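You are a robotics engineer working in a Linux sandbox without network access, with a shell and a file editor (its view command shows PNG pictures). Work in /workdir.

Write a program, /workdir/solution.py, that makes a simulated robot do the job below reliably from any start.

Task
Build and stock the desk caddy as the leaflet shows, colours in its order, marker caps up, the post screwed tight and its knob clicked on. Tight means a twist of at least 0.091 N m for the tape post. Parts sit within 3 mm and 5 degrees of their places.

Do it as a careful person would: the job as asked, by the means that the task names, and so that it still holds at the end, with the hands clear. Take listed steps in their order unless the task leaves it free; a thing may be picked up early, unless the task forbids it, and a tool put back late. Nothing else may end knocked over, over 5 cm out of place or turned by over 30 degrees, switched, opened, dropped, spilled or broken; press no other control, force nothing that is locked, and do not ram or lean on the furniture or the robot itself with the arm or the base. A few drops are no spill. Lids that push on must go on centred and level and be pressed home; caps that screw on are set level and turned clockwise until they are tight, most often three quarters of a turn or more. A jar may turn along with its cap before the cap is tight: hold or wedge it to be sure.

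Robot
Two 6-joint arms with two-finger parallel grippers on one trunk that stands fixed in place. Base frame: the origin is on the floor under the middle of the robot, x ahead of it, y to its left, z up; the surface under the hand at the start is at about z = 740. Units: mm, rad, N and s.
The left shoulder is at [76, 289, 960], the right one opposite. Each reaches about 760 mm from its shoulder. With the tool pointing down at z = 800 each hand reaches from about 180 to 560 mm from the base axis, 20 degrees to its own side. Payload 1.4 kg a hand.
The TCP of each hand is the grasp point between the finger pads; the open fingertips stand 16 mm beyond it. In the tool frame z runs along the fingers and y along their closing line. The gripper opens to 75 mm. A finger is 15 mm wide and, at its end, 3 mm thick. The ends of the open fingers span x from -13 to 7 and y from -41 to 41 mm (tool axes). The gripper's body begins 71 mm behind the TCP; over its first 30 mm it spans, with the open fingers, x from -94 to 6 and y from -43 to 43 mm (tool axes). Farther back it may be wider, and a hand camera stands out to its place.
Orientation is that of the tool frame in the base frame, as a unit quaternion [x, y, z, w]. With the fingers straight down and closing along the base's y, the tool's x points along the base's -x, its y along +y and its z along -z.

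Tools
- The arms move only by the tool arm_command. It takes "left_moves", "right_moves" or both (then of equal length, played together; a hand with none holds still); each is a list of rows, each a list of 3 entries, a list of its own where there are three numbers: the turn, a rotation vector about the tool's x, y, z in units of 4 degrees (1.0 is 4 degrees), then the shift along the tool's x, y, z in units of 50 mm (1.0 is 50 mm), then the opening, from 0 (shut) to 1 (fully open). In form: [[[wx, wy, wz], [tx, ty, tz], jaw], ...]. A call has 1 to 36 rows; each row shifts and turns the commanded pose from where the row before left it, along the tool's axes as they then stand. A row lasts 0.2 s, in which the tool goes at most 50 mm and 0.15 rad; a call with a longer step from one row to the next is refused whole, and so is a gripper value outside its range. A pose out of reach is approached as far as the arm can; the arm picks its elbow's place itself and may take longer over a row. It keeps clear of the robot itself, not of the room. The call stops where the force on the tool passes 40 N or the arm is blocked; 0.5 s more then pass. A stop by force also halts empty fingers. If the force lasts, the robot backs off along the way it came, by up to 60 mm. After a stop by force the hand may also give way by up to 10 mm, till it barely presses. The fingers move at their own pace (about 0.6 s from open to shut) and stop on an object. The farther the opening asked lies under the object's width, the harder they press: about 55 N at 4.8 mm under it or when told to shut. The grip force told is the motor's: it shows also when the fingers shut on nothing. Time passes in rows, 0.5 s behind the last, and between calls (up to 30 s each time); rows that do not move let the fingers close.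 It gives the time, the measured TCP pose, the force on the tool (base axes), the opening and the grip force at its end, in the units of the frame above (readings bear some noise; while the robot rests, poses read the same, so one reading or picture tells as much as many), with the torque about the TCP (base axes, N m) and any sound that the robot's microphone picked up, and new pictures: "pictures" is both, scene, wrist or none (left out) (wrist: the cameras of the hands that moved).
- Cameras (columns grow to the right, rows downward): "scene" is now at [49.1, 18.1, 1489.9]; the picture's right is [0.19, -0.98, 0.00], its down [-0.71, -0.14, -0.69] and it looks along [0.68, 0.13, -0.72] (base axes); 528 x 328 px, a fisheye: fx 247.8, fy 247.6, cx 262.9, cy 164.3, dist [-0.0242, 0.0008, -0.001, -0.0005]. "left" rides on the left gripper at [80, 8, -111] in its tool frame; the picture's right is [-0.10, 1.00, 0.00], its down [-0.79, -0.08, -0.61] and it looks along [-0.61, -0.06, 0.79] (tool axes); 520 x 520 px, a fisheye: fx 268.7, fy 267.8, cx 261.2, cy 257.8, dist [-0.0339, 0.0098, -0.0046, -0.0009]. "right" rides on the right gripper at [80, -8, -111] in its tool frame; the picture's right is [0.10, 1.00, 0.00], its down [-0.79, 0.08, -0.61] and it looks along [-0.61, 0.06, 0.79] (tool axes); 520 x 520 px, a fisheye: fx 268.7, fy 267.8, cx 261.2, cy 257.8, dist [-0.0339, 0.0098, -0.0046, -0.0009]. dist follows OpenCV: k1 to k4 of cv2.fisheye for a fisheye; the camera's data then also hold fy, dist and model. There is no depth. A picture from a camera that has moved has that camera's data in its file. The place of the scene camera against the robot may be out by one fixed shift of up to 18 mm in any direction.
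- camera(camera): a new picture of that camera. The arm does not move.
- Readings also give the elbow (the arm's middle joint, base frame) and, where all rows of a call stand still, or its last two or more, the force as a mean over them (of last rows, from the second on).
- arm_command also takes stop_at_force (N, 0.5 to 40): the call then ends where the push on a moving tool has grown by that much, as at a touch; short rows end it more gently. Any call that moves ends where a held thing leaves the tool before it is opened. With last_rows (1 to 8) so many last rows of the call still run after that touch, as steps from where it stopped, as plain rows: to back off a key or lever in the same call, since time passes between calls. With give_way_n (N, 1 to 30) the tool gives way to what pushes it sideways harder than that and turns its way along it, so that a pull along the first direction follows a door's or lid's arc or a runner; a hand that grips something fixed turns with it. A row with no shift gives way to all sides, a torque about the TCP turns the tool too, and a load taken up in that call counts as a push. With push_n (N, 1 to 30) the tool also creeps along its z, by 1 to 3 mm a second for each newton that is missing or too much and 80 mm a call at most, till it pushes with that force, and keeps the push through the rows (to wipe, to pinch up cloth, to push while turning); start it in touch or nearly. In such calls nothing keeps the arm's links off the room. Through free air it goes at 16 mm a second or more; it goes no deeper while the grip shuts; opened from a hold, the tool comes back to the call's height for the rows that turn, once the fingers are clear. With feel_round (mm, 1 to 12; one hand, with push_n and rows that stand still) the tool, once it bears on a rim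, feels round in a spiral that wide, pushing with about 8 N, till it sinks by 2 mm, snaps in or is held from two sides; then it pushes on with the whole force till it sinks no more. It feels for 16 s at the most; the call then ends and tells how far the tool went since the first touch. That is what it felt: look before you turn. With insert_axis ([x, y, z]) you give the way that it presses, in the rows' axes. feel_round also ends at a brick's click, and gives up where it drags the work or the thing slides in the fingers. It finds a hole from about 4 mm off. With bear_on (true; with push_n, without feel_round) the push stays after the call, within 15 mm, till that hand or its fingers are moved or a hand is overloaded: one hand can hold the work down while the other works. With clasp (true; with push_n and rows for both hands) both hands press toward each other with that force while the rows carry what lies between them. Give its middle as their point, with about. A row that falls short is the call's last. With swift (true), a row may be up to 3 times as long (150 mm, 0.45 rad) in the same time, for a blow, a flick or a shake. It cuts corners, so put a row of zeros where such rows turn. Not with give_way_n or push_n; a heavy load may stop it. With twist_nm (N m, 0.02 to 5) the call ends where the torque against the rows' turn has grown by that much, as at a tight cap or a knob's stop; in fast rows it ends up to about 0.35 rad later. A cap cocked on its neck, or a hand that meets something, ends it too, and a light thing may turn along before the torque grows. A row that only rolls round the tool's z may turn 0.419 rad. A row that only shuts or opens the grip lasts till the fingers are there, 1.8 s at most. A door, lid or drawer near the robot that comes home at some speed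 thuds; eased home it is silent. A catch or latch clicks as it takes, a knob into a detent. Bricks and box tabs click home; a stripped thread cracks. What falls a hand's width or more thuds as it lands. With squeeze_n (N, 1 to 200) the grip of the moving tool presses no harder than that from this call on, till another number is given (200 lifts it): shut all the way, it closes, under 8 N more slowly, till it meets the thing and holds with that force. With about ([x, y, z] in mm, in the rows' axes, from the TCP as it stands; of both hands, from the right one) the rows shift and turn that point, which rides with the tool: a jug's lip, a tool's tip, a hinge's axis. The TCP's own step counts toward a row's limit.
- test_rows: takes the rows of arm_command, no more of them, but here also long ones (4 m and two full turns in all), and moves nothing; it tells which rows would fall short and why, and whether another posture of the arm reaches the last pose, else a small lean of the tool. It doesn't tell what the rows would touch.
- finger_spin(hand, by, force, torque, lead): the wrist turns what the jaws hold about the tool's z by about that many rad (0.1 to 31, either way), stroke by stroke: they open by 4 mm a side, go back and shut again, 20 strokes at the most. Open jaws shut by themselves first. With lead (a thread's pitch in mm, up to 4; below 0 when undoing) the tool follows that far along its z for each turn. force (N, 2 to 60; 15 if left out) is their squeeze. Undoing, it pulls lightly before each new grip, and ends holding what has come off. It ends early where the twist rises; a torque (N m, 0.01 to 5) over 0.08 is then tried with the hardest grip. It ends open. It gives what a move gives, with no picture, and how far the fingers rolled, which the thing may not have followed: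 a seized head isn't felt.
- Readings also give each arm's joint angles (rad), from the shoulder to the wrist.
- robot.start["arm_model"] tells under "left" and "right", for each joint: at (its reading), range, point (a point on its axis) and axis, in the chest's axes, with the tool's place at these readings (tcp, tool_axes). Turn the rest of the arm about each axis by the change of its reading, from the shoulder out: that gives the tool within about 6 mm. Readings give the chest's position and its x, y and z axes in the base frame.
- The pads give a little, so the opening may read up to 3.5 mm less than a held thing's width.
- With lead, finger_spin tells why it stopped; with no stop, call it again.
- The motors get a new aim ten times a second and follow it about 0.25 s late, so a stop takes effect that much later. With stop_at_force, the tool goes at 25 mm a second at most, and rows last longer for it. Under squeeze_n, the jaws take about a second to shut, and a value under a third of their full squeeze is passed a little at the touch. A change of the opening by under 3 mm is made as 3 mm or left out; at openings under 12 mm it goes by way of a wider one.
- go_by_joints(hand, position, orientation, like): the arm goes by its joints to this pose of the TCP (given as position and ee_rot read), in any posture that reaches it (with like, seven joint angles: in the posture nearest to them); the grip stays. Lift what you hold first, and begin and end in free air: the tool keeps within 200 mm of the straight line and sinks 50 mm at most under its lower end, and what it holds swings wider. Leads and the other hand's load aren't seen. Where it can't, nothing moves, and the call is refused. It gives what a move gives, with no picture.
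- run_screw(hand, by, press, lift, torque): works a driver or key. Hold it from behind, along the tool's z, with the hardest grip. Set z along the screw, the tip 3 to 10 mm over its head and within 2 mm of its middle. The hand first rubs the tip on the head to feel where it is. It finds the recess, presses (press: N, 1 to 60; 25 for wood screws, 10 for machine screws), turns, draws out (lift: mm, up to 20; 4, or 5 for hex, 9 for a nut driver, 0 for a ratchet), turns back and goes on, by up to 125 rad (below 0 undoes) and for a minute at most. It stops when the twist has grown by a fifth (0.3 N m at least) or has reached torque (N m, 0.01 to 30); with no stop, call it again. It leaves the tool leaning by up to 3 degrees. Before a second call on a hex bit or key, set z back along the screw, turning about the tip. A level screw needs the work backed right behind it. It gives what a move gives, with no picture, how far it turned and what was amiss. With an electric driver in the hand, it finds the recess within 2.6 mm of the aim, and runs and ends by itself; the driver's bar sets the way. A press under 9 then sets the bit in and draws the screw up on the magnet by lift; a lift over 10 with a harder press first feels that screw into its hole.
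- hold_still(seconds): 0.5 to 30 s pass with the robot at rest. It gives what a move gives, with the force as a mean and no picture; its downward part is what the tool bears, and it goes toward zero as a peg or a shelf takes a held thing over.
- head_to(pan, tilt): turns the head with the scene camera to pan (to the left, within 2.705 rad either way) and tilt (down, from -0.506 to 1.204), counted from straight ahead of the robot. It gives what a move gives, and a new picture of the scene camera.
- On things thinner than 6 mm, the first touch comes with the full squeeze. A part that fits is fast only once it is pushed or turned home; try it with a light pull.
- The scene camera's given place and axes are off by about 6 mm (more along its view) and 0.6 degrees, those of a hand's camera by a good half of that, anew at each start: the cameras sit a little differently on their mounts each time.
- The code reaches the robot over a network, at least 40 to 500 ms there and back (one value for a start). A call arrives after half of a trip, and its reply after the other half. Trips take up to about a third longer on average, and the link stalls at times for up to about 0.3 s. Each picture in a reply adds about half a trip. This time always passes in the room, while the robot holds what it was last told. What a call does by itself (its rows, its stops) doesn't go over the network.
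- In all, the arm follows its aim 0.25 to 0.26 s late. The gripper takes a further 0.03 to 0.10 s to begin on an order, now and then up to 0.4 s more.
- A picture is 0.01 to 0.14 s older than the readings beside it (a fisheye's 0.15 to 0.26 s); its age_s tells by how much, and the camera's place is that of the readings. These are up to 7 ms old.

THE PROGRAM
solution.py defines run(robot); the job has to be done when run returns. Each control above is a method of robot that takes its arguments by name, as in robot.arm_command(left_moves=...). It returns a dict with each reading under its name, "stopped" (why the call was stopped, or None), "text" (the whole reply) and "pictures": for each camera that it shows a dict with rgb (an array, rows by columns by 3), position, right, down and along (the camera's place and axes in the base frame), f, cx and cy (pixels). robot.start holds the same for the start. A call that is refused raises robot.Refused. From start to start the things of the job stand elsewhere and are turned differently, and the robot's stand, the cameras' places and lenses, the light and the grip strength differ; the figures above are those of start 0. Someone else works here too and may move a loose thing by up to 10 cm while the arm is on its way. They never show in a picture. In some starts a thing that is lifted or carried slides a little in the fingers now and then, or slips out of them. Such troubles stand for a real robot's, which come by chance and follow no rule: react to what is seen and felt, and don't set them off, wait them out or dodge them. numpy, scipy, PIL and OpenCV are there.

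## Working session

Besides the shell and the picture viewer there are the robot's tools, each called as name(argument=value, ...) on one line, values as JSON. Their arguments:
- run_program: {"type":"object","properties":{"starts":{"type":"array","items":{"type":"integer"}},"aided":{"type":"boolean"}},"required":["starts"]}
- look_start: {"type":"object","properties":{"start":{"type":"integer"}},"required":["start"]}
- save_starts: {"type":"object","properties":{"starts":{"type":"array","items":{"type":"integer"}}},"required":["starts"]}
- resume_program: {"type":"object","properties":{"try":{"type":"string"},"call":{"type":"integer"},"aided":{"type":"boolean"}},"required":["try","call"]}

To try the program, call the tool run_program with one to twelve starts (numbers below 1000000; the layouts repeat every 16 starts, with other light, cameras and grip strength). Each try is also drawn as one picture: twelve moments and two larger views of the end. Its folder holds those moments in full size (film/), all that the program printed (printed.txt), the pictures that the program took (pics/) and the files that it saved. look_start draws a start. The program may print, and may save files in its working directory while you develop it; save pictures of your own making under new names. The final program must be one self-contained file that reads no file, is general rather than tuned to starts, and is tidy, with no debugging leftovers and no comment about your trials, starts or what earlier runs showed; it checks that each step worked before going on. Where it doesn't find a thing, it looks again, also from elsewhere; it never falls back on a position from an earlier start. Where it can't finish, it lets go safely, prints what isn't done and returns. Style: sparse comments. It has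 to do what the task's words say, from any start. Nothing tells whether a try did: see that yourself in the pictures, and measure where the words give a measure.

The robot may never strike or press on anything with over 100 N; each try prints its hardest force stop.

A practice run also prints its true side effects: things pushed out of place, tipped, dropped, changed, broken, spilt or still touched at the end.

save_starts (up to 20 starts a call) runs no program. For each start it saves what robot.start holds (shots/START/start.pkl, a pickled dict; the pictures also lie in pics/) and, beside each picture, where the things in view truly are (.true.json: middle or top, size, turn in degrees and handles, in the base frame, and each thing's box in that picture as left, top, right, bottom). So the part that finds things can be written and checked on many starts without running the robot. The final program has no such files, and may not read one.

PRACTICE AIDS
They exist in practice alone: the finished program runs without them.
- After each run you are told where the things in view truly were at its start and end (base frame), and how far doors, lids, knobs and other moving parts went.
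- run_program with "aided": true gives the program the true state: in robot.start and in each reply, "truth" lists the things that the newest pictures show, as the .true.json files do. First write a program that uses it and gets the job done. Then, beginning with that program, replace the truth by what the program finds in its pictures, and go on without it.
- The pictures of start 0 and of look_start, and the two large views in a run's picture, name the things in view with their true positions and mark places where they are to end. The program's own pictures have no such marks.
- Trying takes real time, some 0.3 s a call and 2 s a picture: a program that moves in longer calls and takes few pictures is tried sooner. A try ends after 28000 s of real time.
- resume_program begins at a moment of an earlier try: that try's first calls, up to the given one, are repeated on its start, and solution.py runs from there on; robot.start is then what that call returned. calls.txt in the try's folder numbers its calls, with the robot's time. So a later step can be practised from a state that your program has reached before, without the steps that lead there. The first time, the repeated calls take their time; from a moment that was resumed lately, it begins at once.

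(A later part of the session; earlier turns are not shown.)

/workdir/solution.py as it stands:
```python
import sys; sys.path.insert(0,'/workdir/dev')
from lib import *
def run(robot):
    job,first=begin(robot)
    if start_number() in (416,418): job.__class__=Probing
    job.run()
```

```bash
cd /workdir; python dev/off.py 53 2>&1 | tail -60; grep PROBE runs/053_start41[68]/log.txt | head -80
```

```text
416 true [-0.7  2.2] [-0.7  2.0] [0.3 2.2] [-0.7  2.4] [ 1.4 -1.5] [-1.6 -0.1] worst 2.5
    est  [-0.5  0.3] [-0.6 -0.6] [-0.5  0.0] [-1.2  1.3] [ 0.6 -1.4] [-1.9 -0.4] worst 1.9
418 true [ 0.2 -0.6] [ 0.1 -0.9] [-0.8 -1.5] [ 0.2 -1.3] [-2.7 -0.4] [-1.8 -1.0] worst 2.7
    est  [-0.6  0.5] [ 0.2 -0.3] [-0.4 -0.4] [ 0.6 -0.1] [-1.9 -0.7] [-1.8 -0.7] worst 2.0
420 true [ 0.0 -0.4] [ 0.2 -1.0] [ 1.0 -0.6] [0.8 0.1] [-0.9 -1.0] [-1.5 -1.7] worst 2.3
    est  [-0.0  0.6] [ 0.7 -0.5] [ 0.6 -0.4] [ 0.5 -0.1] [-0.9 -1.1] [-1.4 -0.9] worst 1.7
422 true [1.3 0.7] [1.1 0.8] [2.3 0.6] [2.4 0.5] [-0.1 -1.0] [-0.0 -0.8] worst 2.5
    est  [-0.0  0.3] [ 0.4 -0.0] [1.1 0.3] [ 1.3 -0.0] [-0.3 -0.6] [-0.5 -0.9] worst 1.3
423 true [1.3 0.3] [1.2 0.6] [1.3 0.3] [ 2.3 -0.1] [0.4 0.4] [1.3 0.1] worst 2.3
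    est  [-0.1 -0.1] [ 0.3 -0.1] [-0.5  0.1] [ 1.3 -0.5] [-0.2 -0.4] [ 0.7 -0.6] worst 1.4
424 true [-0.8 -0.1] [-0.1  0.3] [0.2 0.1] [-0.6 -0.3] [ 0.8 -0.1] [-1.0 -0.9] worst 1.4
    est  [0.2 0.7] [0.0 0.0] [-0.0 -0.1] [-0.3 -0.3] [ 0.2 -0.0] [-0.5 -1.2] worst 1.3
425 true [ 0.2 -0.3] [0.1 0.4] [ 1.1 -1.4] [ 1.2 -1.1] [ 0.1 -0.1] [-1.0 -1.5] worst 1.8
    est  [-0.2  1.2] [0.3 0.9] [0.6 0.3] [ 1.2 -1.0] [-0.2  0.4] [-0.9 -1.0] worst 1.6
426 true [ 1.3 -0.7] [ 0.2 -1.1] [1.2 0.3] [ 1.4 -0.5] [-1.2  1.3] [2.0 0.6] worst 2.0
    est  [ 0.4 -0.8] [ 0.2 -1.5] [ 1.2 -0.1] [ 1.3 -1.1] [-1.5  1.1] [1.3 1.2] worst 1.9
427 true [-0.7 -0.8] [ 0.2 -1.4] [-0.7 -0.8] [ 0.4 -1.0] [ 0.1 -0.7] [ 0.2 -1.3] worst 1.4
    est  [-1.3  1.0] [ 0.2 -0.4] [-0.7 -0.0] [0.7 0.3] [ 0.8 -0.6] [ 0.9 -0.6] worst 1.6
428 true [ 0.3 -1.2] [-0.0 -1.0] [ 1.5 -2.0] [ 0.7 -1.4] [-1.6 -0.7] [-1.2 -1.3] worst 2.5
    est  [-0.7  0.9] [-0.3 -0.2] [ 0.6 -0.5] [ 0.3 -0.7] [-1.4  0.1] [-1.2 -1.2] worst 1.7
430 true [1.8 1.7] [2.2 1.0] [2.0 0.7] [2.7 0.6] [1.1 0.3] [ 0.1 -1.8] worst 2.8
    est  [0.1 0.5] [0.8 0.5] [0.9 0.5] [1.1 0.1] [0.0 0.3] [-0.9 -1.5] worst 1.7
431 true [0.3 0.3] [ 0.2 -0.3] [ 0.2 -0.7] [ 0.3 -0.0] [-0.7 -1.4] [-0.7 -0.7] worst 1.6
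    est  [ 0.6 -0.0] [ 0.5 -0.6] [-0.1  0.1] [0.9 0.3] [ 0.2 -1.5] [ 0.1 -0.4] worst 1.5
true mean [0.4 0.1] [ 0.4 -0.0] [ 0.8 -0.2] [ 0.9 -0.2] [-0.3 -0.4] [-0.4 -0.9]
true sd   [0.8 1.0] [0.7 1.0] [0.9 1.1] [1.1 1.0] [1.1 0.8] [1.1 0.7]
est mean  [-0.2  0.4] [ 0.2 -0.2] [ 0.2 -0.0] [ 0.6 -0.1] [-0.4 -0.4] [-0.5 -0.7]
est sd    [0.5 0.5] [0.4 0.6] [0.6 0.3] [0.7 0.6] [0.8 0.7] [1.0 0.7]
diff sd   [0.8 1.2] [0.5 0.9] [0.6 1.0] [0.6 0.7] [0.6 0.4] [0.5 0.4]
runs/053_start416/log.txt:[44] PROBE absent long wall False
runs/053_start416/log.txt:[83] PROBE present long wall True
runs/053_start416/log.txt:[96] PROBE absent long wall False
runs/053_start416/log.txt:[134] PROBE present long wall True
runs/053_start416/log.txt:[147] PROBE absent cross wall False
runs/053_start416/log.txt:[185] PROBE present cross wall True
runs/053_start416/log.txt:[198] PROBE absent cross wall False
runs/053_start416/log.txt:[236] PROBE present cross wall True
runs/053_start416/log.txt:[249] PROBE absent cross wall False
runs/053_start416/log.txt:[287] PROBE present cross wall True
runs/053_start416/log.txt:[300] PROBE absent cross wall False
runs/053_start416/log.txt:[338] PROBE present cross wall True
runs/053_start416/log.txt:[351] PROBE absent plate False
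runs/053_start416/log.txt:[388] PROBE present plate True
runs/053_start416/log.txt:[401] PROBE absent post False
runs/053_start416/log.txt:[724] PROBE present post True
runs/053_start416/log.txt:[737] PROBE absent purple roll False
runs/053_start416/log.txt:[775] PROBE present purple roll True
runs/053_start416/log.txt:[788] PROBE absent orange roll False
runs/053_start416/log.txt:[827] PROBE present orange roll True
runs/053_start416/log.txt:[840] PROBE absent black roll False
runs/053_start416/log.txt:[877] PROBE present black roll True
runs/053_start416/log.txt:[890] PROBE absent white roll False
runs/053_start416/log.txt:[929] PROBE present white roll True
runs/053_start416/log.txt:[942] PROBE absent knob False
runs/053_start416/log.txt:[983] PROBE present knob True
runs/053_start416/log.txt:[996] PROBE absent yellow memo False
runs/053_start416/log.txt:[1034] PROBE present yellow memo True
runs/053_start416/log.txt:[1047] PROBE absent pink memo False
runs/053_start416/log.txt:[1086] PROBE present pink memo True
runs/053_start416/log.txt:[1099] PROBE absent red marker False
runs/053_start416/log.txt:[1138] PROBE present red marker True
runs/053_start416/log.txt:[1151] PROBE absent blue marker False
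runs/053_start416/log.txt:[1190] PROBE present blue marker True
runs/053_start416/log.txt:[1203] PROBE absent green marker False
runs/053_start416/log.txt:[1242] PROBE present green marker True
runs/053_start416/log.txt:[1268] PROBE absent long wall True
runs/053_start416/log.txt:[1309] PROBE present long wall True
runs/053_start416/log.txt:[1322] PROBE absent cross wall True
runs/053_start416/log.txt:[1363] PROBE present cross wall True
runs/053_start416/log.txt:[1374] PROBE absent purple roll True
runs/053_start418/log.txt:[44] PROBE absent long wall False
runs/053_start418/log.txt:[83] PROBE present long wall True
runs/053_start418/log.txt:[96] PROBE absent long wall False
runs/053_start418/log.txt:[134] PROBE present long wall True
runs/053_start418/log.txt:[147] PROBE absent cross wall False
runs/053_start418/log.txt:[185] PROBE present cross wall True
runs/053_start418/log.txt:[198] PROBE absent cross wall False
runs/053_start418/log.txt:[236] PROBE present cross wall True
runs/053_start418/log.txt:[249] PROBE absent cross wall False
runs/053_start418/log.txt:[287] PROBE present cross wall True
runs/053_start418/log.txt:[300] PROBE absent cross wall False
runs/053_start418/log.txt:[339] PROBE present cross wall True
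runs/053_start418/log.txt:[352] PROBE absent plate False
runs/053_start418/log.txt:[401] PROBE present plate True
runs/053_start418/log.txt:[415] PROBE absent post False
runs/053_start418/log.txt:[761] PROBE present post True
runs/053_start418/log.txt:[772] PROBE absent purple roll False
runs/053_start418/log.txt:[808] PROBE present purple roll True
runs/053_start418/log.txt:[820] PROBE absent orange roll False
runs/053_start418/log.txt:[858] PROBE present orange roll True
runs/053_start418/log.txt:[871] PROBE absent black roll False
runs/053_start418/log.txt:[908] PROBE present black roll True
runs/053_start418/log.txt:[921] PROBE absent white roll False
runs/053_start418/log.txt:[958] PROBE present white roll True
runs/053_start418/log.txt:[972] PROBE absent knob False
runs/053_start418/log.txt:[1012] PROBE present knob True
runs/053_start418/log.txt:[1025] PROBE absent yellow memo False
runs/053_start418/log.txt:[1063] PROBE present yellow memo True
runs/053_start418/log.txt:[1076] PROBE absent pink memo False
runs/053_start418/log.txt:[1114] PROBE present pink memo True
runs/053_start418/log.txt:[1127] PROBE absent red marker False
runs/053_start418/log.txt:[1165] PROBE present red marker True
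runs/053_start418/log.txt:[1178] PROBE absent blue marker False
runs/053_start418/log.txt:[1216] PROBE present blue marker True
runs/053_start418/log.txt:[1229] PROBE absent green marker False
runs/053_start418/log.txt:[1267] PROBE present green marker True
runs/053_start418/log.txt:[1293] PROBE absent long wall True
runs/053_start418/log.txt:[1334] PROBE present long wall True
runs/053_start418/log.txt:[1347] PROBE absent cross wall True
```

```bash
cd /workdir; cp solution.py tmp/harness_053.py; cp dev/old/solution_049.py solution.py; md5sum solution.py; wc -l dev/src/*; cat dev/src/l_job.py
```

```text
d2a631ab873fa951ccbafd40ccc22c2a  solution.py
   272 dev/src/a_geom.py
   177 dev/src/b_parts.py
    66 dev/src/c_kin.py
   132 dev/src/d_picture.py
   299 dev/src/e_world.py
   149 dev/src/f_arm.py
   234 dev/src/g_search.py
   307 dev/src/h_plan.py
   152 dev/src/i_rig.py
   234 dev/src/j_lookout.py
   332 dev/src/k_handler.py
   230 dev/src/l_job.py
  2584 total
# ---------------------------------------------------------------- the job

PLATE_X, PLATE_Z = GROOVE_X + (SLOTS[2] + SLOTS[3]) / 2, GROOVE_FLOOR + WALL_TOP - 6.3
POST_Z, THREAD = BASE_TOP - POST_FOOT, 4.3
Step = namedtuple("Step", "kind colour site insert slide", defaults=[0.0])
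ATTEMPTS, FELT_HOME = 13, ("long wall", "knob")


class Job(Handler):
    def __init__(self, robot):
        super().__init__(robot)
        self.steps, self.placed = [], {}
        self.screwed, self.home = 0.0, set()

    def run(self):
        try:
            self.prepare()
            checkpoint(self, 0)  #D
            self.build()
        except (Trouble, self.robot.Refused) as trouble:
            print("Giving up:", trouble)
        self.stand_clear()
        undone = [" ".join(filter(None, step[1::-1])) for i, step in enumerate(self.steps) if i not in self.placed]
        print("Not done: " + (", ".join(undone) or "everything") if undone or not self.steps else "The caddy is built and stocked.")

    def prepare(self):
        if self.steps: return  #D
        self.steps = self.list_steps(self.insist(self.read_leaflet, self.insist(self.survey)))

    def build(self):
        for _ in range(3):
            for i in range(len(self.steps)):
                if i not in self.placed:
                    self.insist(self.take_step, i)
                    checkpoint(self, i + 1)  #D
            self.insist(self.check_caddy)
            if len(self.placed) == len(self.steps):
                return

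    def insist(self, task, *arguments):
        self.forget_mishaps()
        for self.attempt in range(ATTEMPTS):
            try:
                if self.attempt:
                    self.recover()
                return task(*arguments)
            except Trouble as trouble:
                note("TROUBLE", trouble)  #D
                self.note_mishap()
                if self.attempt == ATTEMPTS - 1:
                    raise

    def stand_clear(self):
        def clear(arm):
            self.recover()
            if arm.held:
                self.let_go(arm, self.attempt < 2)
            self.step_aside(arm)
        for arm in self.arms:
            try:
                self.insist(clear, arm)
            except (Trouble, self.robot.Refused) as trouble:
                print(f"The {arm.name} hand is not clear:", trouble)

    def take_step(self, i):
        step = self.steps[i]
        things = [thing for thing in self.things(step.kind, step.colour) if thing not in self.placed.values()]
        for arm in self.arms:
            if arm.held:
                with suppress(Trouble):
                    self.second_look(arm)
            if arm.held and self.attempt == 8:
                self.lay_down(arm)
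        if not any(arm.held for arm in self.arms):
            self.keep_track()
        for thing in [self.base] + [t.root() for t in things] + things:
            if not thing.known:
                self.find_again(thing, [step.site] * (thing in things))
        there = [thing for thing in things if thing.parent is self.base and step.site.holds(thing, 3 + LEEWAY.get(step.kind, 0))]
        thing = there[0] if there and (step.kind not in FELT_HOME or there[0] in self.home) else self.install(step, things)
        if step.kind == "post":
            self.screw_tight(thing)
        self.placed[i] = thing

    def install(self, step, things):
        """Puts one of some like things in place; one that has left its rack goes first, as it may be in the way."""
        racks = [site.parent for site in self.berths.get(step.kind, [])]
        things = [thing for thing in things if thing.parent not in racks] or things
        arm, site = self.fetch(things, step.site.raised(step.slide), afresh=self.attempt % 3 == 2)
        thing = arm.held
        self.home.discard(thing)
        step.insert(arm, site)
        self.home.add(thing)
        site = site.raised(-step.slide)
        self.release(arm, site)
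        if not site.holds(thing, 3 + LEEWAY.get(thing.kind, 0)):
            raise Trouble(f"the {thing} does not sit right")
        return thing

    def check_caddy(self):
        """Looks at the caddy from several sides; what no view bears out counts as not placed."""
        votes = {i: set() for i in self.placed}
        for arm, tool in self.views(self.base.centre() + 40 * Z, 3):
            self.travel(arm, tool)
            self.sight(arm, self.base, loose(3, 0, 0, 2))
            for i, thing in self.placed.items():
                votes[i].add(vote(thing))
            note("final", *[f"{thing.kind[:4]}:{thing.match.edges:.2f}/{thing.match.share:.2f}/{vote(thing)}" for thing in self.placed.values() if thing.match])  #D
        note("OFFSETS", *[apply(inverse(self.steps[i].site.axes()), t.centre())[:2] for i, t in self.placed.items()])  #D
        note("doubts", [str(self.placed[i]) for i in votes if sum(votes[i]) < 0])  #D
        for i in votes:
            if sum(votes[i]) < 0:
                self.placed.pop(i).known = False
        note("errors", *[np.array(self.steps[i].site.error(thing)) for i, thing in self.placed.items()])  #D

    def corner_first(self, arm, site):
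        """Sets one corner of a long wall into its groove, slides it to the end and lets the rest follow."""
        end = -np.sign(apply(inverse(arm.held.local), arm.camera.local[:3, 3])[0])
        depth, corner = site.top, 93.5 * end * X

        def cornered(inward, aside, height, tilt):
            return shifted(turned(np.eye(4), end * tilt * DEG * Y, corner), (-end * inward, aside, height))
        self.approach(arm, site, cornered(5, 0, depth + OVER, 3.5))
        # The camera sees the wall edge-on and tells its height poorly, so the corner feels for the base beside the groove.
        aside = -9 * np.sign(site.local[1, 3])
        self.guide(arm, site, [cornered(5, aside * t, depth + OVER, 3.5) for t in (0.4, 0.8, 1)]
                   + [cornered(5, aside, depth + height, 3.5) for height in np.linspace(OVER, -7, 10)])
        error = (apply(site.offset(arm.held), corner) - corner)[2] - depth
        note("  touch", error, arm.force)  #D
        arm.held.local = shifted(arm.held.local, -error * arm.pose()[2, :3])
        self.guide(arm, site, [cornered(5, aside * t, depth + height, 3.5) for t, height in ((1, 0), (1, 3), (0.6, 3), (0.3, 3), (0.1, 3), (0, 2.5))])
        self.enter(arm, site, depth, "y", cornered(5, 0, 0, 3.5), corner)
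        self.guide(arm, site, [cornered(inward, 0, -0.5, 3.5) for inward in np.linspace(4, -3.5, 7)]
                   + [cornered(-3.5 + 2.5 * t, 0.8 * np.sin(8 * np.pi * t), -3 * t, 3.5 * (1 - t)) for t in np.linspace(0, 1, 25)])
        self.report(arm, site, "level")  #D
        # A late touch may only mean that the wall has turned between the pads.
        if site.offset(arm.held)[2, 3] > 2 + np.clip(-error - 1.5, 0, 2):
            raise Trouble("the long wall is not down in its groove")
        self.check_seat(arm, site)

    def straight_in(self, arm, site):
        self.lower(arm, site)
        self.check_seat(arm, site)

    def stand_in(self, arm, site):
        """For a thing with play in its place: pressing it down would push it aside."""
        self.lower(arm, site, -2)
        self.check_seat(arm, site)

    def let_slide(self, arm, site):
        """For a thing whose seat lies too deep for the fingers: it slides the last bit down the post or between the walls."""
        self.lower(arm, site, 2)
        self.line(arm, site.pose() @ inverse(arm.held.local), free=False)

    def click_on(self, arm, site):
        self.sounds = ""
        self.lower(arm, site, -2)
        q = arm.angles()
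        for newtons in range(6, 48, 4):
            pressed = self.follow(arm, [q, q], False, newtons)
            self.report(arm, site, f"press {newtons}")  #D
            if "snap" in self.sounds or "click" in self.sounds:
                return
            if not pressed:
                break
        raise Trouble("the knob has not clicked")

    def stroke(self, arm, post, grasp, tools, piece, newtons, limit):
        """Grips the post, turns it till the twist passes a limit, lets go and turns back; gives the twists on the way."""
        foot, twists = post.pose()[:3, 3], []
        self.sync(arm)
        self.settle(arm, shifted(tools[0], foot))
        self.shut_on(arm, post, grasp)
        foot = np.append(foot[:2], (arm.pose() @ inverse(grasp.tool))[2, 3])
        self.trace(arm, shifted(tools[[0, 0]], foot), False, newtons)
        for i in range(1, len(tools), piece):
            self.trace(arm, shifted(tools[i:i + piece], foot), False, newtons)
            twists.append(arm.torque[2])
            aside = (apply(arm.pose(), PAD) - foot) * (1, 1, 0)
            if twists[-1] > limit or norm(aside) > 6:
                break
        note("  twists", np.array(twists) * 100, "aside", aside, "force", arm.force)  #D
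        self.screwed -= rotvec(tools[:i + piece][-1, :3, :3] @ tools[0, :3, :3].T)[2]
        self.relax(arm)
        self.set_jaw(arm, grasp.opening)
        self.trace(arm, shifted(tools[:i + piece][::-1], foot + aside))
        post.loosen(loose(0.1, 0.7, 0.1, 0))
        self.base.loosen(loose(0, 0, 0, 5), foot)
        self.sight(arm, self.base, loose(3, 0, 0, 1))
        return twists

    def screw_tight(self, post):
        """Turns the post till two strokes running meet a firm twist. Pressing down keeps the base from turning along."""
        arm, grasp, tools = best_arc(self.arms, post)
        note("arc", arm.name, "lean", np.degrees(np.arccos(-grasp.tool[2, 2])), len(tools))  #D
        arm.jaw = grasp.opening
        self.travel(arm, shifted(tools[0], post.pose()[:3, 3] + 32 * Z))
        self.sight(arm, self.base, loose(2, 0, 0, 1))
        free, firm = [0.08] * 3, 0
        for _ in range(60):
            limit = np.median(free) + 0.22
            before = yaw_of(self.base.pose())  #D
            twists = self.stroke(arm, post, grasp, tools, *((1, 15) if self.screwed > 600 * DEG else (3, 4)), limit)
            note("  post", post.local[:3, 3], "base", self.base.pose()[:3, 3], "dragged", wrap(before - yaw_of(self.base.pose())) / DEG, "screwed", self.screwed / DEG)  #D
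            free += twists[:-3]
            firm = firm + 1 if twists[-1] > limit and (not firm or len(twists) < 4) else 0
            if firm == 2 and self.screwed > 270 * DEG:
                return self.line(arm, shifted(arm.pose(), 40 * Z), 8)
            if firm == 2:
                while self.screwed > -90 * DEG:
                    self.stroke(arm, post, grasp, tools[::-1], len(tools), 2, np.inf)
                self.screwed = 0.0
                raise Trouble("the post was cocked")
        raise Trouble("the post does not get tight")

    def list_steps(self, order):
        def at(x, y, z, *entries, yaw=0.0):
            return Site(self.base, flat(x, y, z, yaw), entries)
        far_first = sorted((GROOVE_Y, -GROOVE_Y), key=lambda y: -apply(self.base.pose(), y * Y)[0])
        steps = [Step("long wall", None, at(GROOVE_X, y, GROOVE_FLOOR, (BASE_TOP - GROOVE_FLOOR, "y")), self.corner_first) for y in far_first]
        steps += [Step("cross wall", None, at(GROOVE_X + x, 0, BASE_TOP, (50.8, "x"), (25.6, "y"), yaw=np.pi / 2), self.straight_in) for x in SLOTS]
        steps.append(Step("plate", None, at(PLATE_X, 0, PLATE_Z, (21.3, "x"), (6.3, "y")), self.straight_in))
        steps.append(Step("post", None, at(STUD_X, 0, POST_Z + THREAD, (10, "xy")), self.straight_in))
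        for i, colour in enumerate(order["roll"]):
            z = BASE_TOP + i * ROLL_HEIGHT
            steps.append(Step("roll", colour, at(STUD_X, 0, z, (POST_Z + POST_LENGTH - z, "xy")), *[(self.straight_in,), (self.let_slide, ROLL_HEIGHT)][i == 0]))
        steps.append(Step("knob", None, at(STUD_X, 0, POST_Z + POST_LENGTH, (10.5, "xy")), self.click_on))
        for colour, a, b in zip(order["memo"], SLOTS, SLOTS[1:]):
            steps.append(Step("memo", colour, at(GROOVE_X + (a + b) / 2, 0, BASE_TOP, (65.8, "x"), (50.8, "y")), self.let_slide, 16.0))
        return steps + [Step("marker", colour, at(PLATE_X + x, 0, BASE_TOP, (60.5, "xy")), self.stand_in) for colour, x in zip(order["marker"], HOLES)]
```

```bash
cd /workdir; cat dev/src/j_lookout.py
```

```text
# ---------------------------------------------------------------- keeping track of things

SURVEY = (((340, 430, 960), 10, 0, 0), ((470, 400, 960), -15, 22, 10), ((440, 170, 990), 15, 20, -10), ((330, 170, 950), -35, 0, 0))
LANDMARKS = ("leaflet", "base", "long rack", "cross rack", "marker rack", "plate")
LOOKOUTS = grid((300, 520), (-420, -140, 140, 420), [TABLE])
IN_RACK = loose(0.5, 0.1, 0.5, 0.3)
RACKS = {
    "long wall": ("long rack", "teal", grid([0], LONG_RACK, [RACK_FLOOR]), (11.3, "y")),
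    "cross wall": ("cross rack", "cream", grid([0], CROSS_RACK, [RACK_FLOOR]), (11.0, "xy")),
    "marker": ("marker rack", PALETTES["marker"], grid(MARKER_RACK, [0], [RACK_FLOOR]), (30.3, "xy")),
}


class Site(namedtuple("Site", "parent local entries", defaults=[()])):
    """A place for a thing, on another or on the table. Its entries are the heights over it at which the thing
    has to find its way in, each with the directions in which the fit is close."""

    @property
    def top(self):
        return self.entries[0][0] if self.entries else 0.0

    def pose(self):
        return self.local if self.parent is None else self.parent.pose() @ self.local

    def axes(self):
        return (np.eye(4) if self.parent is None else self.parent.pose()) @ frame(self.local[:3, 3])

    def off_by(self, offsets):
        """The poses of a thing that is off this place by some motions, given in upright axes."""
        return self.axes() @ offsets @ frame(R=self.local[:3, :3])

    def offset(self, thing):
        return inverse(self.axes()) @ thing.pose() @ frame(R=self.local[:3, :3].T)

    def raised(self, height):
        return Site(self.parent, shifted(self.local, height * Z), [(entry - height, way) for entry, way in self.entries])

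    def turned(self, symmetry):
        return self._replace(local=self.local @ symmetry)

    def error(self, thing):
        """How far a thing is from here, in mm and degrees. It may seem a little too deep, but can't be."""
        offsets = inverse(self.pose() @ SYMMETRIES[thing.kind]) @ thing.pose()
        offset = offsets[np.argmax(offsets[:, 0, 0])]
        tilt = angle_between(offset[:3, 2], Z) if len(offsets) > 2 else norm(rotvec(offset[:3, :3]))
        away = apply(offset, thing.shape.centre) - thing.shape.centre
        return norm(away + np.clip(-away[2], 0, 3) * Z), tilt / DEG

    def holds(self, thing, mm=3.0, degrees=5.0):
        return thing.known and np.all(np.less(self.error(thing), (mm, degrees)))


def seen(thing):
    """Whether the last picture shows a thing beyond doubt. Shade hides colours, but a groove has the edges of a wall."""
    match = thing.match
    if (match is None or match.share < 0.2) and any(seen(part) and part.match.count > 40 for part in thing.family()[1:]):
        return True
    return match is not None and match.fits and (match.colour > 0.08 or match.edges > 0.6 and thing.kind != "long wall")


def vote(thing):
    """1 if the last picture bears a thing out, -1 if it speaks against it, 0 if too little of it shows."""
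    share = thing.match.share if thing.match else 0.0
    return int(share > 0.15) if seen(thing) else -int(share > 0.3)


class Lookout(Rig):
    def __init__(self, robot):
        super().__init__(robot)
        add, self.berths, self.table = self.world.add, {}, None
        for kind, colour in (("leaflet", "white"), ("base", "wood"), ("plate", "wood"), ("post", "wood"), ("knob", "teal"),
                             *[("memo", PALETTES["memo"])] * 2, *[("roll", PALETTES["roll"] + ("grey",))] * 4):
            add(kind, colour)
        for kind, (rack, colour, places, entry) in RACKS.items():
            rack = add(rack, "grey")
            self.berths[kind] = [Site(rack, frame(place) @ turn, [entry]) for place in places for turn in SPINS[::12 if kind == "long wall" else 24]]
            for place in places:
                add(kind, colour, rack, frame(place), IN_RACK)
        self.base, rack = self.things("base")[0], self.things("long rack")[0]
        self.berths["cross wall"] += [Site(rack, frame(place), [(11.3, "y")]) for place in grid((-50, 50), LONG_RACK, [RACK_FLOOR])]

    def things(self, kind, colour=None):
        return [thing for thing in self.world.things if thing.kind == kind and colour in (None, thing.colour)]

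    def look(self, arm=None):
        picture = super().look(arm)
        for thing in self.world.things:
            if thing.parent is None and thing.match and thing.match.share > 0.7:
                thing.misses = 0 if thing.match.fits or thing.match.colour > 0.3 else thing.misses + 1
                if thing.misses: note("    miss", thing, thing.match, thing.misses, "far", norm(thing.centre() - picture.eye))  #D
        return picture

    def survey(self):
        """Finds all things; gives the pictures taken."""
        for arm in self.arms:
            self.step_aside(arm)
        pictures = [self.look()]
        self.find_missing(pictures, LANDMARKS)
        self.world.look(pictures[0])
        self.mind_wall()
        for arm in self.arms:
            for view, arm.jaw in zip(SURVEY, (FULL_OPENING, 35, 35, FULL_OPENING)):
                self.travel(arm, tool_pose(arm.side, *view))
                pictures.append(self.look(arm))
            self.step_aside(arm)
        if not self.find_missing(pictures, USUAL_RESTS):
            pictures += [picture for point in LOOKOUTS for picture in self.inspect(point, 1)]
            if not self.find_missing(pictures, USUAL_RESTS):
                raise Trouble("not found: " + ", ".join(thing.kind for thing in self.world.things if not thing.known))
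        self.mind_wall()
        self.mind_edges()
        for thing in self.world.things:
            self.tell_ends(thing, pictures)
        search = Search(self.world, pictures)
        for kind, colours in PALETTES.items():
            search.name_colours(self.things(kind), colours)
        return pictures

    def mind_wall(self):
        """The leaflet's stand backs on the wall of the room."""
        leaflet = self.things("leaflet")[0]
        self.world.back_wall = leaflet.pose()[0, 3] + LEAFLET_DEPTH if leaflet.known else WORK_AREA[1][0] - 150

    def mind_edges(self):
        """The table is only known to reach as far as things rest on it."""
        places = [thing.centre()[:2] for thing in self.world.things]
        self.table = np.min(places, 0) + 10, np.max(places, 0) - 10

    def tell_ends(self, thing, pictures):
        """Makes sure which end is which of a long wall, or of the post where it lies."""
        if thing.kind == "long wall" or thing.kind == "post" and thing.pose()[2, 2] < 0.7:
            if not Search(self.world, pictures).face_right(thing):
                Search(self.world, pictures + self.inspect(thing.centre(), 4)).face_right(thing)

    def find_missing(self, pictures, kinds):
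        search = Search(self.world, pictures)
        for kind in sorted(kinds, key=(LANDMARKS + ("memo", "knob", "post", "roll")).index):
            if not all(thing.known for thing in self.things(kind)):
                search.find(self.things(kind))
                note("find", kind, np.array(search.last) * 100)  #D
        return all(thing.known for thing in self.world.things)

    def read_leaflet(self, pictures):
        """The order of the colours of each kind."""
        leaflet = self.things("leaflet")[0]
        for _ in range(3):
            search = Search(self.world, pictures)
            readings = {kind: search.read_order(leaflet, DRAWN[kind], colours) for kind, colours in PALETTES.items()}
            note("leaflet", readings)  #D
            if min(clearness for _, clearness in readings.values()) > 0.1:
                return {kind: order for kind, (order, _) in readings.items()}
            pictures = pictures + self.inspect(apply(leaflet.pose() @ LEAFLET_PLANE, (20, 90, 0)))
        raise Trouble("the leaflet can't be read")

    def keep_track(self):
        """Follows up loose things that no longer show where they were."""
        self.look()
        for thing in self.world.present():
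            if thing.parent is None and thing.misses >= 2:
                thing.loosen(loose(4, 0, 0, 3))
                self.inspect(thing.centre(), 1)
                note("check", thing, thing.match)  #D
                if not seen(thing):
                    try:
                        self.find_again(thing)
                    except Trouble:
                        thing.known, thing.misses = True, -1000

    def views(self, point, count, way=np.zeros(3)):
        """Free hands, and poses in which their cameras see a place from different sides, or along some way past the other hand."""
        turns = np.array([tool_pose(1, (0, 0, 0), yaw, lean) for yaw in range(-180, 180, 20) for lean in (0, 20, 40)])
        options = []
        for arm in self.arms:
            if not arm.held:
                eye = arm.camera.local[:3, 3]
                tools = np.concatenate([shifted(turns, point - turns[:, :3, :3] @ (eye + far * unit((-0.3, 0, 0.95)))) for far in (270, 340)])
                eases, qs = ease(arm, tools)
                use = np.flatnonzero((eases > 0.1) & (tools[:, 2, 3] > TABLE + 140) & (arm.mishaps_at(tools) == 0))
                gaps = Obstacles(arm, other_arm=way.any()).gaps(qs[use], hand_solids(FULL_OPENING)) if len(use) else []
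                for i in use[np.greater(gaps, 20)]:
                    sight = point - apply(tools[i], eye)
                    merit = eases[i] - norm(sight) / 150 + 5 * abs(unit(sight) @ way) + 3 * in_view(arm, tools[i], point)
                    options.append((merit, arm, tools[i], unit(sight)))
        chosen = []
        for _ in range(count if options else 0):
            chosen.append(max(options, key=lambda o: o[0] + 3 * min((norm(o[3] - c[3]) for c in chosen), default=0)))
        return sorted([view[1:3] for view in chosen], key=lambda view: view[0].side)

    def inspect(self, point, count=3):
        pictures = []
        for arm, tool in self.views(point, count):
            arm.jaw = FULL_OPENING
            self.travel(arm, tool)
            pictures.append(self.look(arm))
        return pictures

    def still_seated(self, thing):
        """Whether a thing that is too well hidden for a search shows in its rack or on the caddy after all."""
        votes = 0
        for arm, tool in self.views(thing.centre(), 3):
            arm.jaw = FULL_OPENING
            self.travel(arm, tool)
            thing.root().loosen(loose(1, 0, 0, 1))
            thing.known = True
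            self.look(arm)
            note("  seated?", thing, thing.match)  #D
            thing.known, votes = False, votes + vote(thing)
        thing.known = votes > 0
        return thing.known

    def find_again(self, thing, sites=()):
        """Looks for a thing that is not where it was: first near there, then all over the table."""
        last = np.append(thing.centre()[:2], TABLE + 20)
        stuck = [site.raised(height).pose() for site in sites for height in np.arange(site.top, 0, -10)]
        stuck += [shifted(thing.pose(), (TABLE + height - thing.lowest()) * Z) for height in range(0, 81, 8)]
        sites = [*sites, *self.berths.get(thing.kind, [])]
        pictures, thing.known = [], False
        for points, area in (([last], (last[:2] - 150, last[:2] + 150)), (LOOKOUTS, WORK_AREA)):
            for point in points:
                pictures += self.inspect(point, 3 if len(points) == 1 else 1)
            for arm in self.arms:
                self.step_aside(arm)
            pictures.append(self.look())
            search = Search(self.world, pictures)
            search.find_fallen(thing, area, [site.pose() for site in sites if site.parent.known], stuck)
            note("find again", thing, np.array(search.last), thing.known and thing.pose()[:3])  #D
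            if thing.known:
                self.tell_ends(thing, pictures)
                for site in sites:
                    if site.holds(thing):
                        thing.put(site.parent, site.local, loose(1, 1.5, 1.5, 1.5))
            if thing.known or thing.parent and self.still_seated(thing):
                return
        raise Trouble(f"the {thing} is nowhere to be seen")
```

```bash
cd /workdir; cat tmp/harness_053.py; cat dev/harness.sh; ls runs/053_start416 | head -40; cat dev/ed.py; cat dev/build.py
```

```text
import sys; sys.path.insert(0,'/workdir/dev')
from lib import *
def run(robot):
    job,first=begin(robot)
    if start_number() in (416,418): job.__class__=Probing
    job.run()
cat > /workdir/solution.py <<EOT
import sys; sys.path.insert(0,'/workdir/dev')
from lib import *
def run(robot):
    job,first=begin(robot${1:+,'$1'}); job.run()
EOT
calls.txt
ck_0033.pkl
ck_0083.pkl
ck_0134.pkl
ck_0185.pkl
ck_0236.pkl
ck_0287.pkl
ck_0338.pkl
ck_0388.pkl
ck_0724.pkl
ck_0775.pkl
ck_0827.pkl
ck_0877.pkl
ck_0929.pkl
ck_0983.pkl
ck_1034.pkl
ck_1086.pkl
ck_1138.pkl
ck_1190.pkl
ck_1242.pkl
ck_1309.pkl
ck_1363.pkl
film
film.png
learn.pkl
log.txt
ov
pics
printed.txt
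solution.py
stiff.pkl
truth.pkl
def sub(f,a,b,n=1):
    f='/workdir/dev/src/'+f; s=open(f).read(); assert a in s,(f,a); open(f,'w').write(s.replace(a,b,n))
def between(f,a,b,new):
    f='/workdir/dev/src/'+f; s=open(f).read(); i=s.index(a); j=len(s) if b is None else s.index(b,i+1); open(f,'w').write(s[:i]+new+s[j:])
import glob,re,sys,py_compile
parts=[]
for f in sorted(glob.glob('/workdir/dev/src/*.py')):
    parts.append('\n'.join(l for l in open(f).read().rstrip().split('\n') if not l.rstrip().endswith('#D')))
s='\n\n\n'.join(parts)+'\n\n\ndef run(robot):\n    Job(robot).run()\n'
s=re.sub(r'\n{4,}','\n\n\n',s)
s=re.sub(r'\n\n\n(    def )',r'\n\n\1',s)
out=sys.argv[1] if len(sys.argv)>1 else '/workdir/solution.py'
open(out,'w').write(s); py_compile.compile(out,'/tmp/x.pyc',doraise=True)
import ast,builtins,symtable
top=symtable.symtable(s,out,'exec'); names={x.get_name() for x in top.get_symbols() if x.is_assigned() or x.is_imported() or x.is_namespace()}|set(dir(builtins))
used=set()
def walk(t):
    for x in t.get_symbols():
        if x.is_referenced() and (x.is_global() or t is top):
            used.add(x.get_name())
            if x.get_name() not in names: print('UNDEFINED',x.get_name(),t.get_name())
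    for c in t.get_children(): walk(c)
walk(top)
print(out,len(s.split('\n')),'lines; unused:',sorted(names-used-set(dir(builtins))-{'run'}), 'longest',max(map(len,s.split('\n'))))
```

```bash
cd /workdir; cat dev/src/k_handler.py
```

```text
# ---------------------------------------------------------------- taking, carrying and setting down

SQUEEZE = {"long wall": 200, "cross wall": 200, "plate": 30, "post": 200, "knob": 200, "roll": 15, "memo": 15, "marker": 40}
SPARE, LEEWAY, OVER, HOVER = 12.0, {"memo": 2, "marker": 2, "post": 4}, 4.0, 14.0
WAYS, ROCKING = {"x": np.array([1, 0.35, 0]), "y": np.array([0.35, 1, 0]), "xy": np.array([1, 1, 0])}, {"plate": 4 * DEG}
GRIP_PLAY = np.array([1, 0.15, 1, 0.25 * DEG, 1.5 * DEG, 0.25 * DEG])
SLIDING = GRIP_PLAY * (1, 0, 1, 0, 1, 0)
Plan = namedtuple("Plan", "score grasp arm thing stopover takes", defaults=[None, None])


def circling(radii):
    return np.resize(spokes(8), (len(radii), 3)) * radii[:, None]


class Handler(Lookout):
    def lift_of(self, thing):
        """How far a thing has to be lifted to be free."""
        P = Obstacles(self.arms[0], [thing], other_arm=False).points
        around = cKDTree(apply(thing.pose(), thing.shape.skin)[:, :2]).query(P[:, :2], distance_upper_bound=3)[0] < 3
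        return 28 + np.clip(P[around, 2].max(initial=0) - thing.lowest(), 0, 80)

    def source(self, arm, thing):
        return Station(arm, thing, thing.pose(), self.lift_of(thing))

    def target(self, arm, thing, site, wary=True):
        return Station(arm, thing, site.pose(), site.top + OVER + HOVER, SPARE, wary)

    def on_free_spots(self, thing, poses):
        """Some poses of a thing, moved to handy spots on the table where they have room, the best first."""
        others = Obstacles(self.arms[0], thing.family(), other_arm=False).points
        others = cKDTree(others[others[:, 2] < TABLE + 100, :2])
        spots = np.clip(grid(np.arange(270, 520, 15), np.arange(-440, 441, 20)), *self.table)
        room = others.query(spots)[0] - thing.shape.radius
        inside = np.minimum(spots - self.table[0], self.table[1] - spots).min(1)
        merit = np.minimum(room, 70) + np.minimum(inside, 30) - 0.2 * np.abs(np.min([norm(spots - shoulder(side)[:2]) for side in (1, -1)], 0) - 320)
        merit[room < 20 - 0.4 * thing.shape.radius] = -np.inf
        for _ in range(8):
            if merit.max() > -np.inf:
                spot = spots[np.argmax(merit)]
                merit[norm(spots - spot) < 90] = -np.inf
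                for pose in poses:
                    pose = shifted(pose, np.append(spot - apply(pose, thing.shape.centre)[:2], 0))
                    if others.query(apply(pose, thing.shape.skin)[:, :2])[0].min() > 20:
                        yield pose

    def stopovers(self, thing):
        """Free places where a thing can stand to be taken anew."""
        if thing.kind in RACKS:
            others = cKDTree(np.concatenate([apply(t.pose(), t.shape.skin) for t in self.world.things if t.kind in RACKS and t is not thing]))
            return [site for site in self.berths[thing.kind] if others.query(apply(site.pose(), thing.shape.skin))[0].min() > 10]
        poses = [turn @ rest for rest, turns in USUAL_RESTS[thing.kind] for turn in SPINS[:max(round(turns[-1] / (15 * DEG)), 1):3]]
        return [Site(None, pose) for pose in self.on_free_spots(thing, poses)]

    def plans(self, things, site):
        """Ways to get one of some like things to a site, the plainest first: in one go, by a stopover, from hand to hand."""
        kind, loaded = things[0].kind, [arm for arm in self.arms if arm.held in things]
        targets = {arm: self.target(arm, things[0], site) for arm in self.arms}
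        sources = [self.source(arm, thing) for arm, thing in product(self.arms, () if loaded else things)]
        direct = [Plan(*best_grasp([source, targets[source.arm]], GRASPS[kind]), source.arm, source.thing) for source in sources]
        yield [plan for plan in direct if plan.score > 0.6]
        ends = {arm: target.priced(GRASPS[kind]) for arm, target in targets.items()}
        least = 0.6 + max((plan.score for plan in direct), default=-np.inf)
        for grasps in (GRASPS[kind], GRASPS[kind] + AWKWARD[kind]):
            starts = [(arm, arm.held, [self.hold_of(arm)]) for arm in loaded] + [(s.arm, s.thing, s.priced(grasps)) for s in sources]
            yield [plan for start in starts for plan in self.detours(*start, site, ends, least)]
            yield direct
        yield self.handovers(starts, ends)
        ways_on = [s for s in self.stopovers(things[0])[:12] if self.onward(things[0], s, ends) > -np.inf]
        yield self.handovers(starts, {arm: sum((self.target(arm, things[0], s).priced(GRASPS[kind]) for s in ways_on), []) for arm in self.arms})

    def handovers(self, starts, takes):
        meetings = [(arm, thing, best_meeting(arm, thing, grasps, self.other(arm), takes[self.other(arm)])) for arm, thing, grasps in starts]
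        return [Plan(meeting.score, meeting.given, arm, thing, None, takes[self.other(arm)]) for arm, thing, meeting in meetings if meeting]

    @staticmethod
    def onward(thing, stopover, ends, beat=-np.inf):
        """How well a thing can be taken from a stopover with one of the grasps that suit its site."""
        return max(best_grasp([Station(arm, thing, stopover.pose(), 28 + stopover.top)], grasps, beat)[0] for arm, grasps in ends.items())

    def plan(self, things, site):
        for plans in self.plans(things, site):
            if any(plan.grasp for plan in plans):
                return max(plans, key=lambda plan: plan.score)
        things[0].known = any(arm.held is things[0] for arm in self.arms)
        self.forget_mishaps()
        raise Trouble(f"no hand can bring the {things[0]}")

    def detours(self, arm, thing, grasps, site, ends, least):
        """Ever better plans that lead to a stopover from where the thing can go on with some least score."""
        best, hope = -np.inf, max((1 - grasp.cost for takes in ends.values() for grasp in takes), default=-np.inf)
        stopovers = self.stopovers(thing) if grasps and hope > least else []
        ways = [norm(s.pose()[:2, 3] - [thing.pose()[:2, 3], site.pose()[:2, 3]]).sum() / 600 for s in stopovers]
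        for way, stopover in sorted(zip(ways, stopovers), key=lambda pair: pair[0]):
            score, grasp = best_grasp([self.target(arm, thing, stopover)], grasps, max(least - 1.2, best + way - hope))
            onward = self.onward(thing, stopover, ends, max(least, best + way - score)) if grasp else -np.inf
            if onward > least and score + onward - way > best:
                best = score + onward - way
                yield Plan(best, grasp, arm, thing, stopover)

    def hold_of(self, arm):
        return arm.grasp._replace(tool=inverse(arm.held.local), slack=3.5, cost=0.0)

    def fetch(self, things, site, afresh):
        """Gets one of some like things into a hand so that it can go to a site; gives the hand, and the site turned to suit it."""
        for attempt in range(6):
            for arm in self.arms:
                reach = arm.held in things and (attempt or not afresh) and self.target(arm, arm.held, site, not attempt).reach(self.hold_of(arm))
                if reach:
                    return arm, site.turned(reach.symmetry)
            _, grasp, arm, thing, stopover, takes = plan = self.plan(things, site)
            note("plan", thing, arm.name, plan.score, "lean", np.degrees(np.arccos(-grasp.tool[2, 2])), grasp.tool[:3, 3], stopover and stopover.pose()[:3, 3], "HANDOVER" * bool(takes))  #D
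            if not arm.held:
                self.pick(arm, thing, grasp)
            if takes:
                self.hand_over(arm, takes)
            reach = stopover and self.target(arm, thing, stopover, False).reach(self.hold_of(arm))
            if reach:
                self.lower(arm, stopover.turned(reach.symmetry))
                self.release(arm, stopover.turned(reach.symmetry))
        raise Trouble(f"the {things[0]} can't be had the right way")

    def hand_over(self, giver, grasps):
        """Passes a thing to the other hand, which takes it with one of some grasps."""
        thing, taker = giver.held, self.other(giver)
        meeting = best_meeting(giver, thing, [self.hold_of(giver)], taker, grasps)
        if not meeting:
            raise Trouble(f"the {thing} can't be passed on")
        self.travel(giver, meeting.pose @ inverse(thing.local))
        self.loosen_grip(giver, 2)
        self.watch_load(giver, self.look(giver))
        thing.local, taker.jaw = thing.local @ meeting.symmetry, meeting.taken.opening
        tool = thing.pose() @ meeting.taken.tool
        self.travel(taker, tool @ frame(-BACK_OFF * Z), alone=False)
        self.grab(taker, thing, meeting.taken, -tool[:3, 2], 0.2)
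        giver.held = None
        self.set_jaw(giver, giver.grasp.opening)
        self.line(giver, giver.pose() @ frame(-BACK_OFF * Z), 8)
        self.loosen_grip(taker, 3)
        self.watch_load(taker, self.look(taker))
        note("  taken", thing.match, "width", taker.width, twist(thing.local @ meeting.taken.tool) / loose(1, 1, 1, 1))  #D

    def sight(self, arm, thing, spread):
        """Checks in a new picture where a thing is."""
        root = thing.root()
        root.loosen(spread)
        picture = self.look(arm)
        for body, wider in ((root, loose(10, 1, 0, 8)), (thing, loose(2, 2, 4, 2)))[:1 + (thing.kind in GRASPS)]:
            if not seen(thing):
                self.world.seek(picture, body, wider)
        note("  sight", thing, thing.match)  #D
        if not seen(thing):
            lost = thing if seen(root) else root
            lost.known = root.parent is not None
            raise Trouble(f"the {lost} is not where it was")
        return picture

    def watch_load(self, arm, picture):
        """Finds a held thing anew if it has slid in the fingers."""
        thing, before = arm.held, arm.held.local
        for scale in (3, 10):
            if thing.match and not thing.match.fits:
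                self.world.seek(picture, thing, scale * SLIDING + 2 * GRIP_PLAY, PAD, 0.85)
                note("  seek load", scale, thing.match, twist(thing.local @ inverse(before)) / loose(1, 1, 1, 1))  #D
        slide = twist(thing.local @ inverse(before))
        if norm(slide[:3]) > 5 or norm(slide[3:]) > 6 * DEG:
            raise Trouble(f"the {thing} has slid in the fingers")

    def second_look(self, arm):
        """Shows a held thing to the other hand: a turn between the pads is seen far better from the side."""
        thing, before = arm.held, arm.held.local
        self.travel(arm, tool_pose(arm.side, *SHOWING))
        for viewer, tool in self.views(thing.centre(), 1, arm.pose()[:3, 1]):
            viewer.jaw = FULL_OPENING
            self.travel(viewer, tool, alone=False)
            thing.loosen(4 * SLIDING, PAD)
            picture = self.look(viewer)
            if not seen(thing):
                self.world.seek(picture, thing, 12 * SLIDING, PAD)
            note("  second look", thing.match, twist(thing.local @ inverse(before)) / loose(1, 1, 1, 1))  #D

    def pick(self, arm, thing, grasp):
        lift, reach = self.lift_of(thing), self.source(arm, thing).reach(grasp)
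        thing.local, arm.jaw = thing.local @ reach.symmetry, grasp.opening
        self.travel(arm, shifted(reach.tool, lift * Z))
        self.grab(arm, thing, grasp, Z, 1)
        self.line(arm, shifted(arm.pose(), lift * Z), 8)
        self.loosen_grip(arm, 4 if grasp.skew.any() else 1.5)
        self.watch_load(arm, self.look(arm))
        note("  held", thing.match, "width", arm.width, twist(thing.local @ grasp.tool) / loose(1, 1, 1, 1))  #D

    def grab(self, arm, thing, grasp, away, doubt):
        """Closes in on a thing by sight, against a direction, and grips it."""
        self.sight(arm, thing, doubt * loose(4, 0.5, 0, 3))
        self.line(arm, shifted(thing.pose() @ before_shutting(grasp), 12 * away), 8)
        self.sight(arm, thing, loose(0.7, 0.3, 0, 0.3))
        self.settle(arm, thing.pose() @ before_shutting(grasp))
        note("  at grasp", twist(inverse(thing.pose() @ grasp.tool) @ arm.pose()) / loose(1, 1, 1, 1))  #D
        self.shut_on(arm, thing, grasp)
        local = inverse(arm.pose()) @ thing.pose() @ before_shutting(grasp) @ inverse(grasp.tool)
        pad = apply(local, apply(grasp.tool, PAD))
        local = shifted(turned(local, np.cross(local[:3, :3] @ grasp.tool[:3, 1], Y), pad), -pad[1] * Y)
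        thing.root().loosen(loose(2, 0, 0, 1.5))
        thing.put(arm, local, np.zeros(6))
        arm.held, arm.grasp = thing, grasp

    def shut_on(self, arm, thing, grasp):
        self.set_jaw(arm, 0, SQUEEZE[thing.kind])
        note("  width", arm.width, "grip", arm.grip)  #D
        if not -4.2 < arm.width - grasp.width < 2.5:
            self.set_jaw(arm, grasp.opening)
            thing.known = thing.root().parent is not None
            raise Trouble(f"the {thing} is not in the grip")

    def loosen_grip(self, arm, scale):
        """Allows for a held thing having slid and turned between the pads."""
        arm.held.loosen(scale * GRIP_PLAY, PAD)

    def guide(self, arm, site, offsets):
        """Moves the held thing through poses that are given as offsets from its site."""
        if not self.trace(arm, site.off_by(np.array(offsets)) @ inverse(arm.held.local), free=False):
            raise Trouble(f"the {arm.held} has met something")

    def approach(self, arm, site, offset):
        """Brings the held thing to a pose over its site, by sight."""
        thing = arm.held
        self.travel(arm, site.off_by(shifted(offset, HOVER * Z)) @ inverse(thing.local))
        for scale in (1, 0.15):
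            self.loosen_grip(arm, 2 * scale)
            self.watch_load(arm, self.sight(arm, site.parent, scale * loose(4, 1, 0.1, 3)) if site.parent else self.look(arm))
            note("  approach", thing.match, twist(inverse(offset) @ site.offset(arm.held)) / loose(1, 1, 1, 1), "grip", twist(thing.local @ arm.grasp.tool) / loose(1, 1, 1, 1))  #D
            self.line(arm, site.off_by(offset) @ inverse(thing.local), 6)
        note("  ready", twist(inverse(offset) @ site.offset(arm.held)) / loose(1, 1, 1, 1))  #D

    def report(self, arm, site, tag):  #D
        note("  " + tag, twist(site.offset(arm.held)) / loose(1, 1, 1, 1), "force", arm.force)  #D

    def descend(self, arm, site, height):
        """Takes the held thing straight down to a height over its site, in stages, and wiggles it where it sticks."""
        now = site.offset(arm.held)[2, 3]
        for stage in np.array_split(np.append(np.arange(now - 4, height, -4), height), int(abs(now - height) / 22) + 1):
            wiggles = [circling(radius * np.sin(np.linspace(0.3, np.pi, 17))) + stage[-1] * Z for radius in (1.2, 2)]
            for offsets in [np.outer(stage, Z), *wiggles]:
                self.guide(arm, site, [frame(offset) for offset in offsets])
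                note("  stage", stage[-1], site.offset(arm.held)[:3, 3], arm.force)  #D
                if site.offset(arm.held)[2, 3] < max(stage[-1], 0) + 5:
                    break
            else:
                raise Trouble(f"the {arm.held} is held up")

    def enter(self, arm, site, entry, way, stance=np.eye(4), point=np.zeros(3)):
        """Lowers a point of the held thing past a height, circling so that it finds its way; each try sets in at another spot."""
        def height():
            return (apply(site.offset(arm.held), point) - apply(stance, point))[2]
        swing, top = np.sin(np.linspace(0.3, np.pi, 17)), min(height(), entry + 2)
        for k in range(14):
            if height() < entry - min(4, entry / 2):
                return
            offsets = WAYS[way] * (0.9 * np.sqrt(k) * spin(2, 2.4 * k) @ X + circling(min(1.3 + 0.2 * k, 2.6) * swing))
            tilts = -WAYS[way][[1, 0, 2]] * circling(ROCKING.get(arm.held.kind, 0) * (k > 0) * swing)
            poses = shifted(np.array([turned(stance, tilt, point) for tilt in tilts]), offsets + np.outer(np.linspace(top, entry - 8, 17), Z))
            self.guide(arm, site, np.r_[poses[[0, 0] * (k > 0)], poses])
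            note("  entry", entry, apply(site.offset(arm.held), point) - apply(stance, point), arm.force)  #D
            top = max(height(), entry) + 2.5
        raise Trouble(f"the {arm.held} does not go in")

    def lower(self, arm, site, press=3.5):
        """Takes the held thing to a site and lowers it in."""
        self.approach(arm, site, frame((site.top + OVER) * Z))
        for entry, way in site.entries:
            if site.offset(arm.held)[2, 3] > entry + 7:
                self.descend(arm, site, entry + 2)
            self.enter(arm, site, entry, way)
        self.descend(arm, site, -press)
        self.report(arm, site, "down")  #D

    def check_seat(self, arm, site):
        if site.parent:
            site.parent.loosen(loose(3, 0, 0, 1.5))
        self.loosen_grip(arm, 1.5)
        self.watch_load(arm, self.look(arm))
        self.report(arm, site, "seen")  #D
        if not site.holds(arm.held, 7, 5) or arm.held.match and not arm.held.match.fits and self.attempt < 4:
            raise Trouble(f"the {arm.held} does not sit right")

    def release(self, arm, site):
        thing = arm.held
        self.relax(arm)
        arm.held = None
        thing.put(site.parent, site.local, loose(1, 1.5, 1, 1) if site.parent else loose(1, 0.15, 0.1, 1))
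        thing.root().loosen(loose(2, 0, 0, 1))
        self.set_jaw(arm, min(FULL_OPENING, arm.grasp.width + SPARE))
        self.line(arm, shifted(arm.pose(), 40 * Z), 8)
        try:
            self.sight(arm, thing, loose(0.5, 0, 0, 0.3))
        except Trouble:
            thing.known = False
            raise
        note("  released", twist(inverse(site.pose()) @ thing.pose()) / loose(1, 1, 1, 1))  #D

    def recover(self):
        """Takes the hands out of touch with whatever they were working on."""
        for arm in self.arms:
            if arm.pose()[2, 3] < TABLE + 210 and not self.is_aside(arm):
                self.relax(arm)
                if not arm.held and not arm.jaw:
                    self.set_jaw(arm, min(FULL_OPENING, arm.width + 15))
                low = arm.held.lowest() if arm.held else arm.pose()[2, 3] - 16
                tools = np.array([shifted(arm.pose(), h * Z) for h in np.arange(0, max(TABLE + 100 - low, 20), 6)])
                self.trace(arm, tools[:1 + np.cumprod(ease(arm, tools[1:])[0] > -0.15).sum()], free=False)

    def let_go(self, arm, neatly):
        """Sets a held thing down wherever there is room."""
        for site in self.stopovers(arm.held) if neatly else ():
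            reach = self.target(arm, arm.held, site).reach(self.hold_of(arm))
            if reach:
                self.lower(arm, site.turned(reach.symmetry))
                return self.release(arm, site.turned(reach.symmetry))
        self.lay_down(arm)

    def lay_down(self, arm):
        """Lowers a held thing, turned as it is, to the table at a free spot."""
        thing = arm.held
        for pose in self.on_free_spots(thing, SPINS[::3] @ shifted(thing.pose(), (TABLE + 2 - thing.lowest()) * Z)):
            tool = pose @ inverse(thing.local)
            eases, qs = ease(arm, np.array([tool, shifted(tool, 40 * Z)]))
            if eases.min() > 0 and Obstacles(arm, other_arm=False).gaps(qs, hand_solids(FULL_OPENING)).min() > 0:
                self.travel(arm, shifted(tool, 40 * Z))
                self.line(arm, tool, 6, free=False)
                arm.held, thing.parent, thing.local, thing.known = None, None, pose, False
                self.set_jaw(arm, FULL_OPENING)
                return self.line(arm, shifted(tool, 40 * Z), 8)
        raise Trouble(f"there is no place for the {thing}")
```

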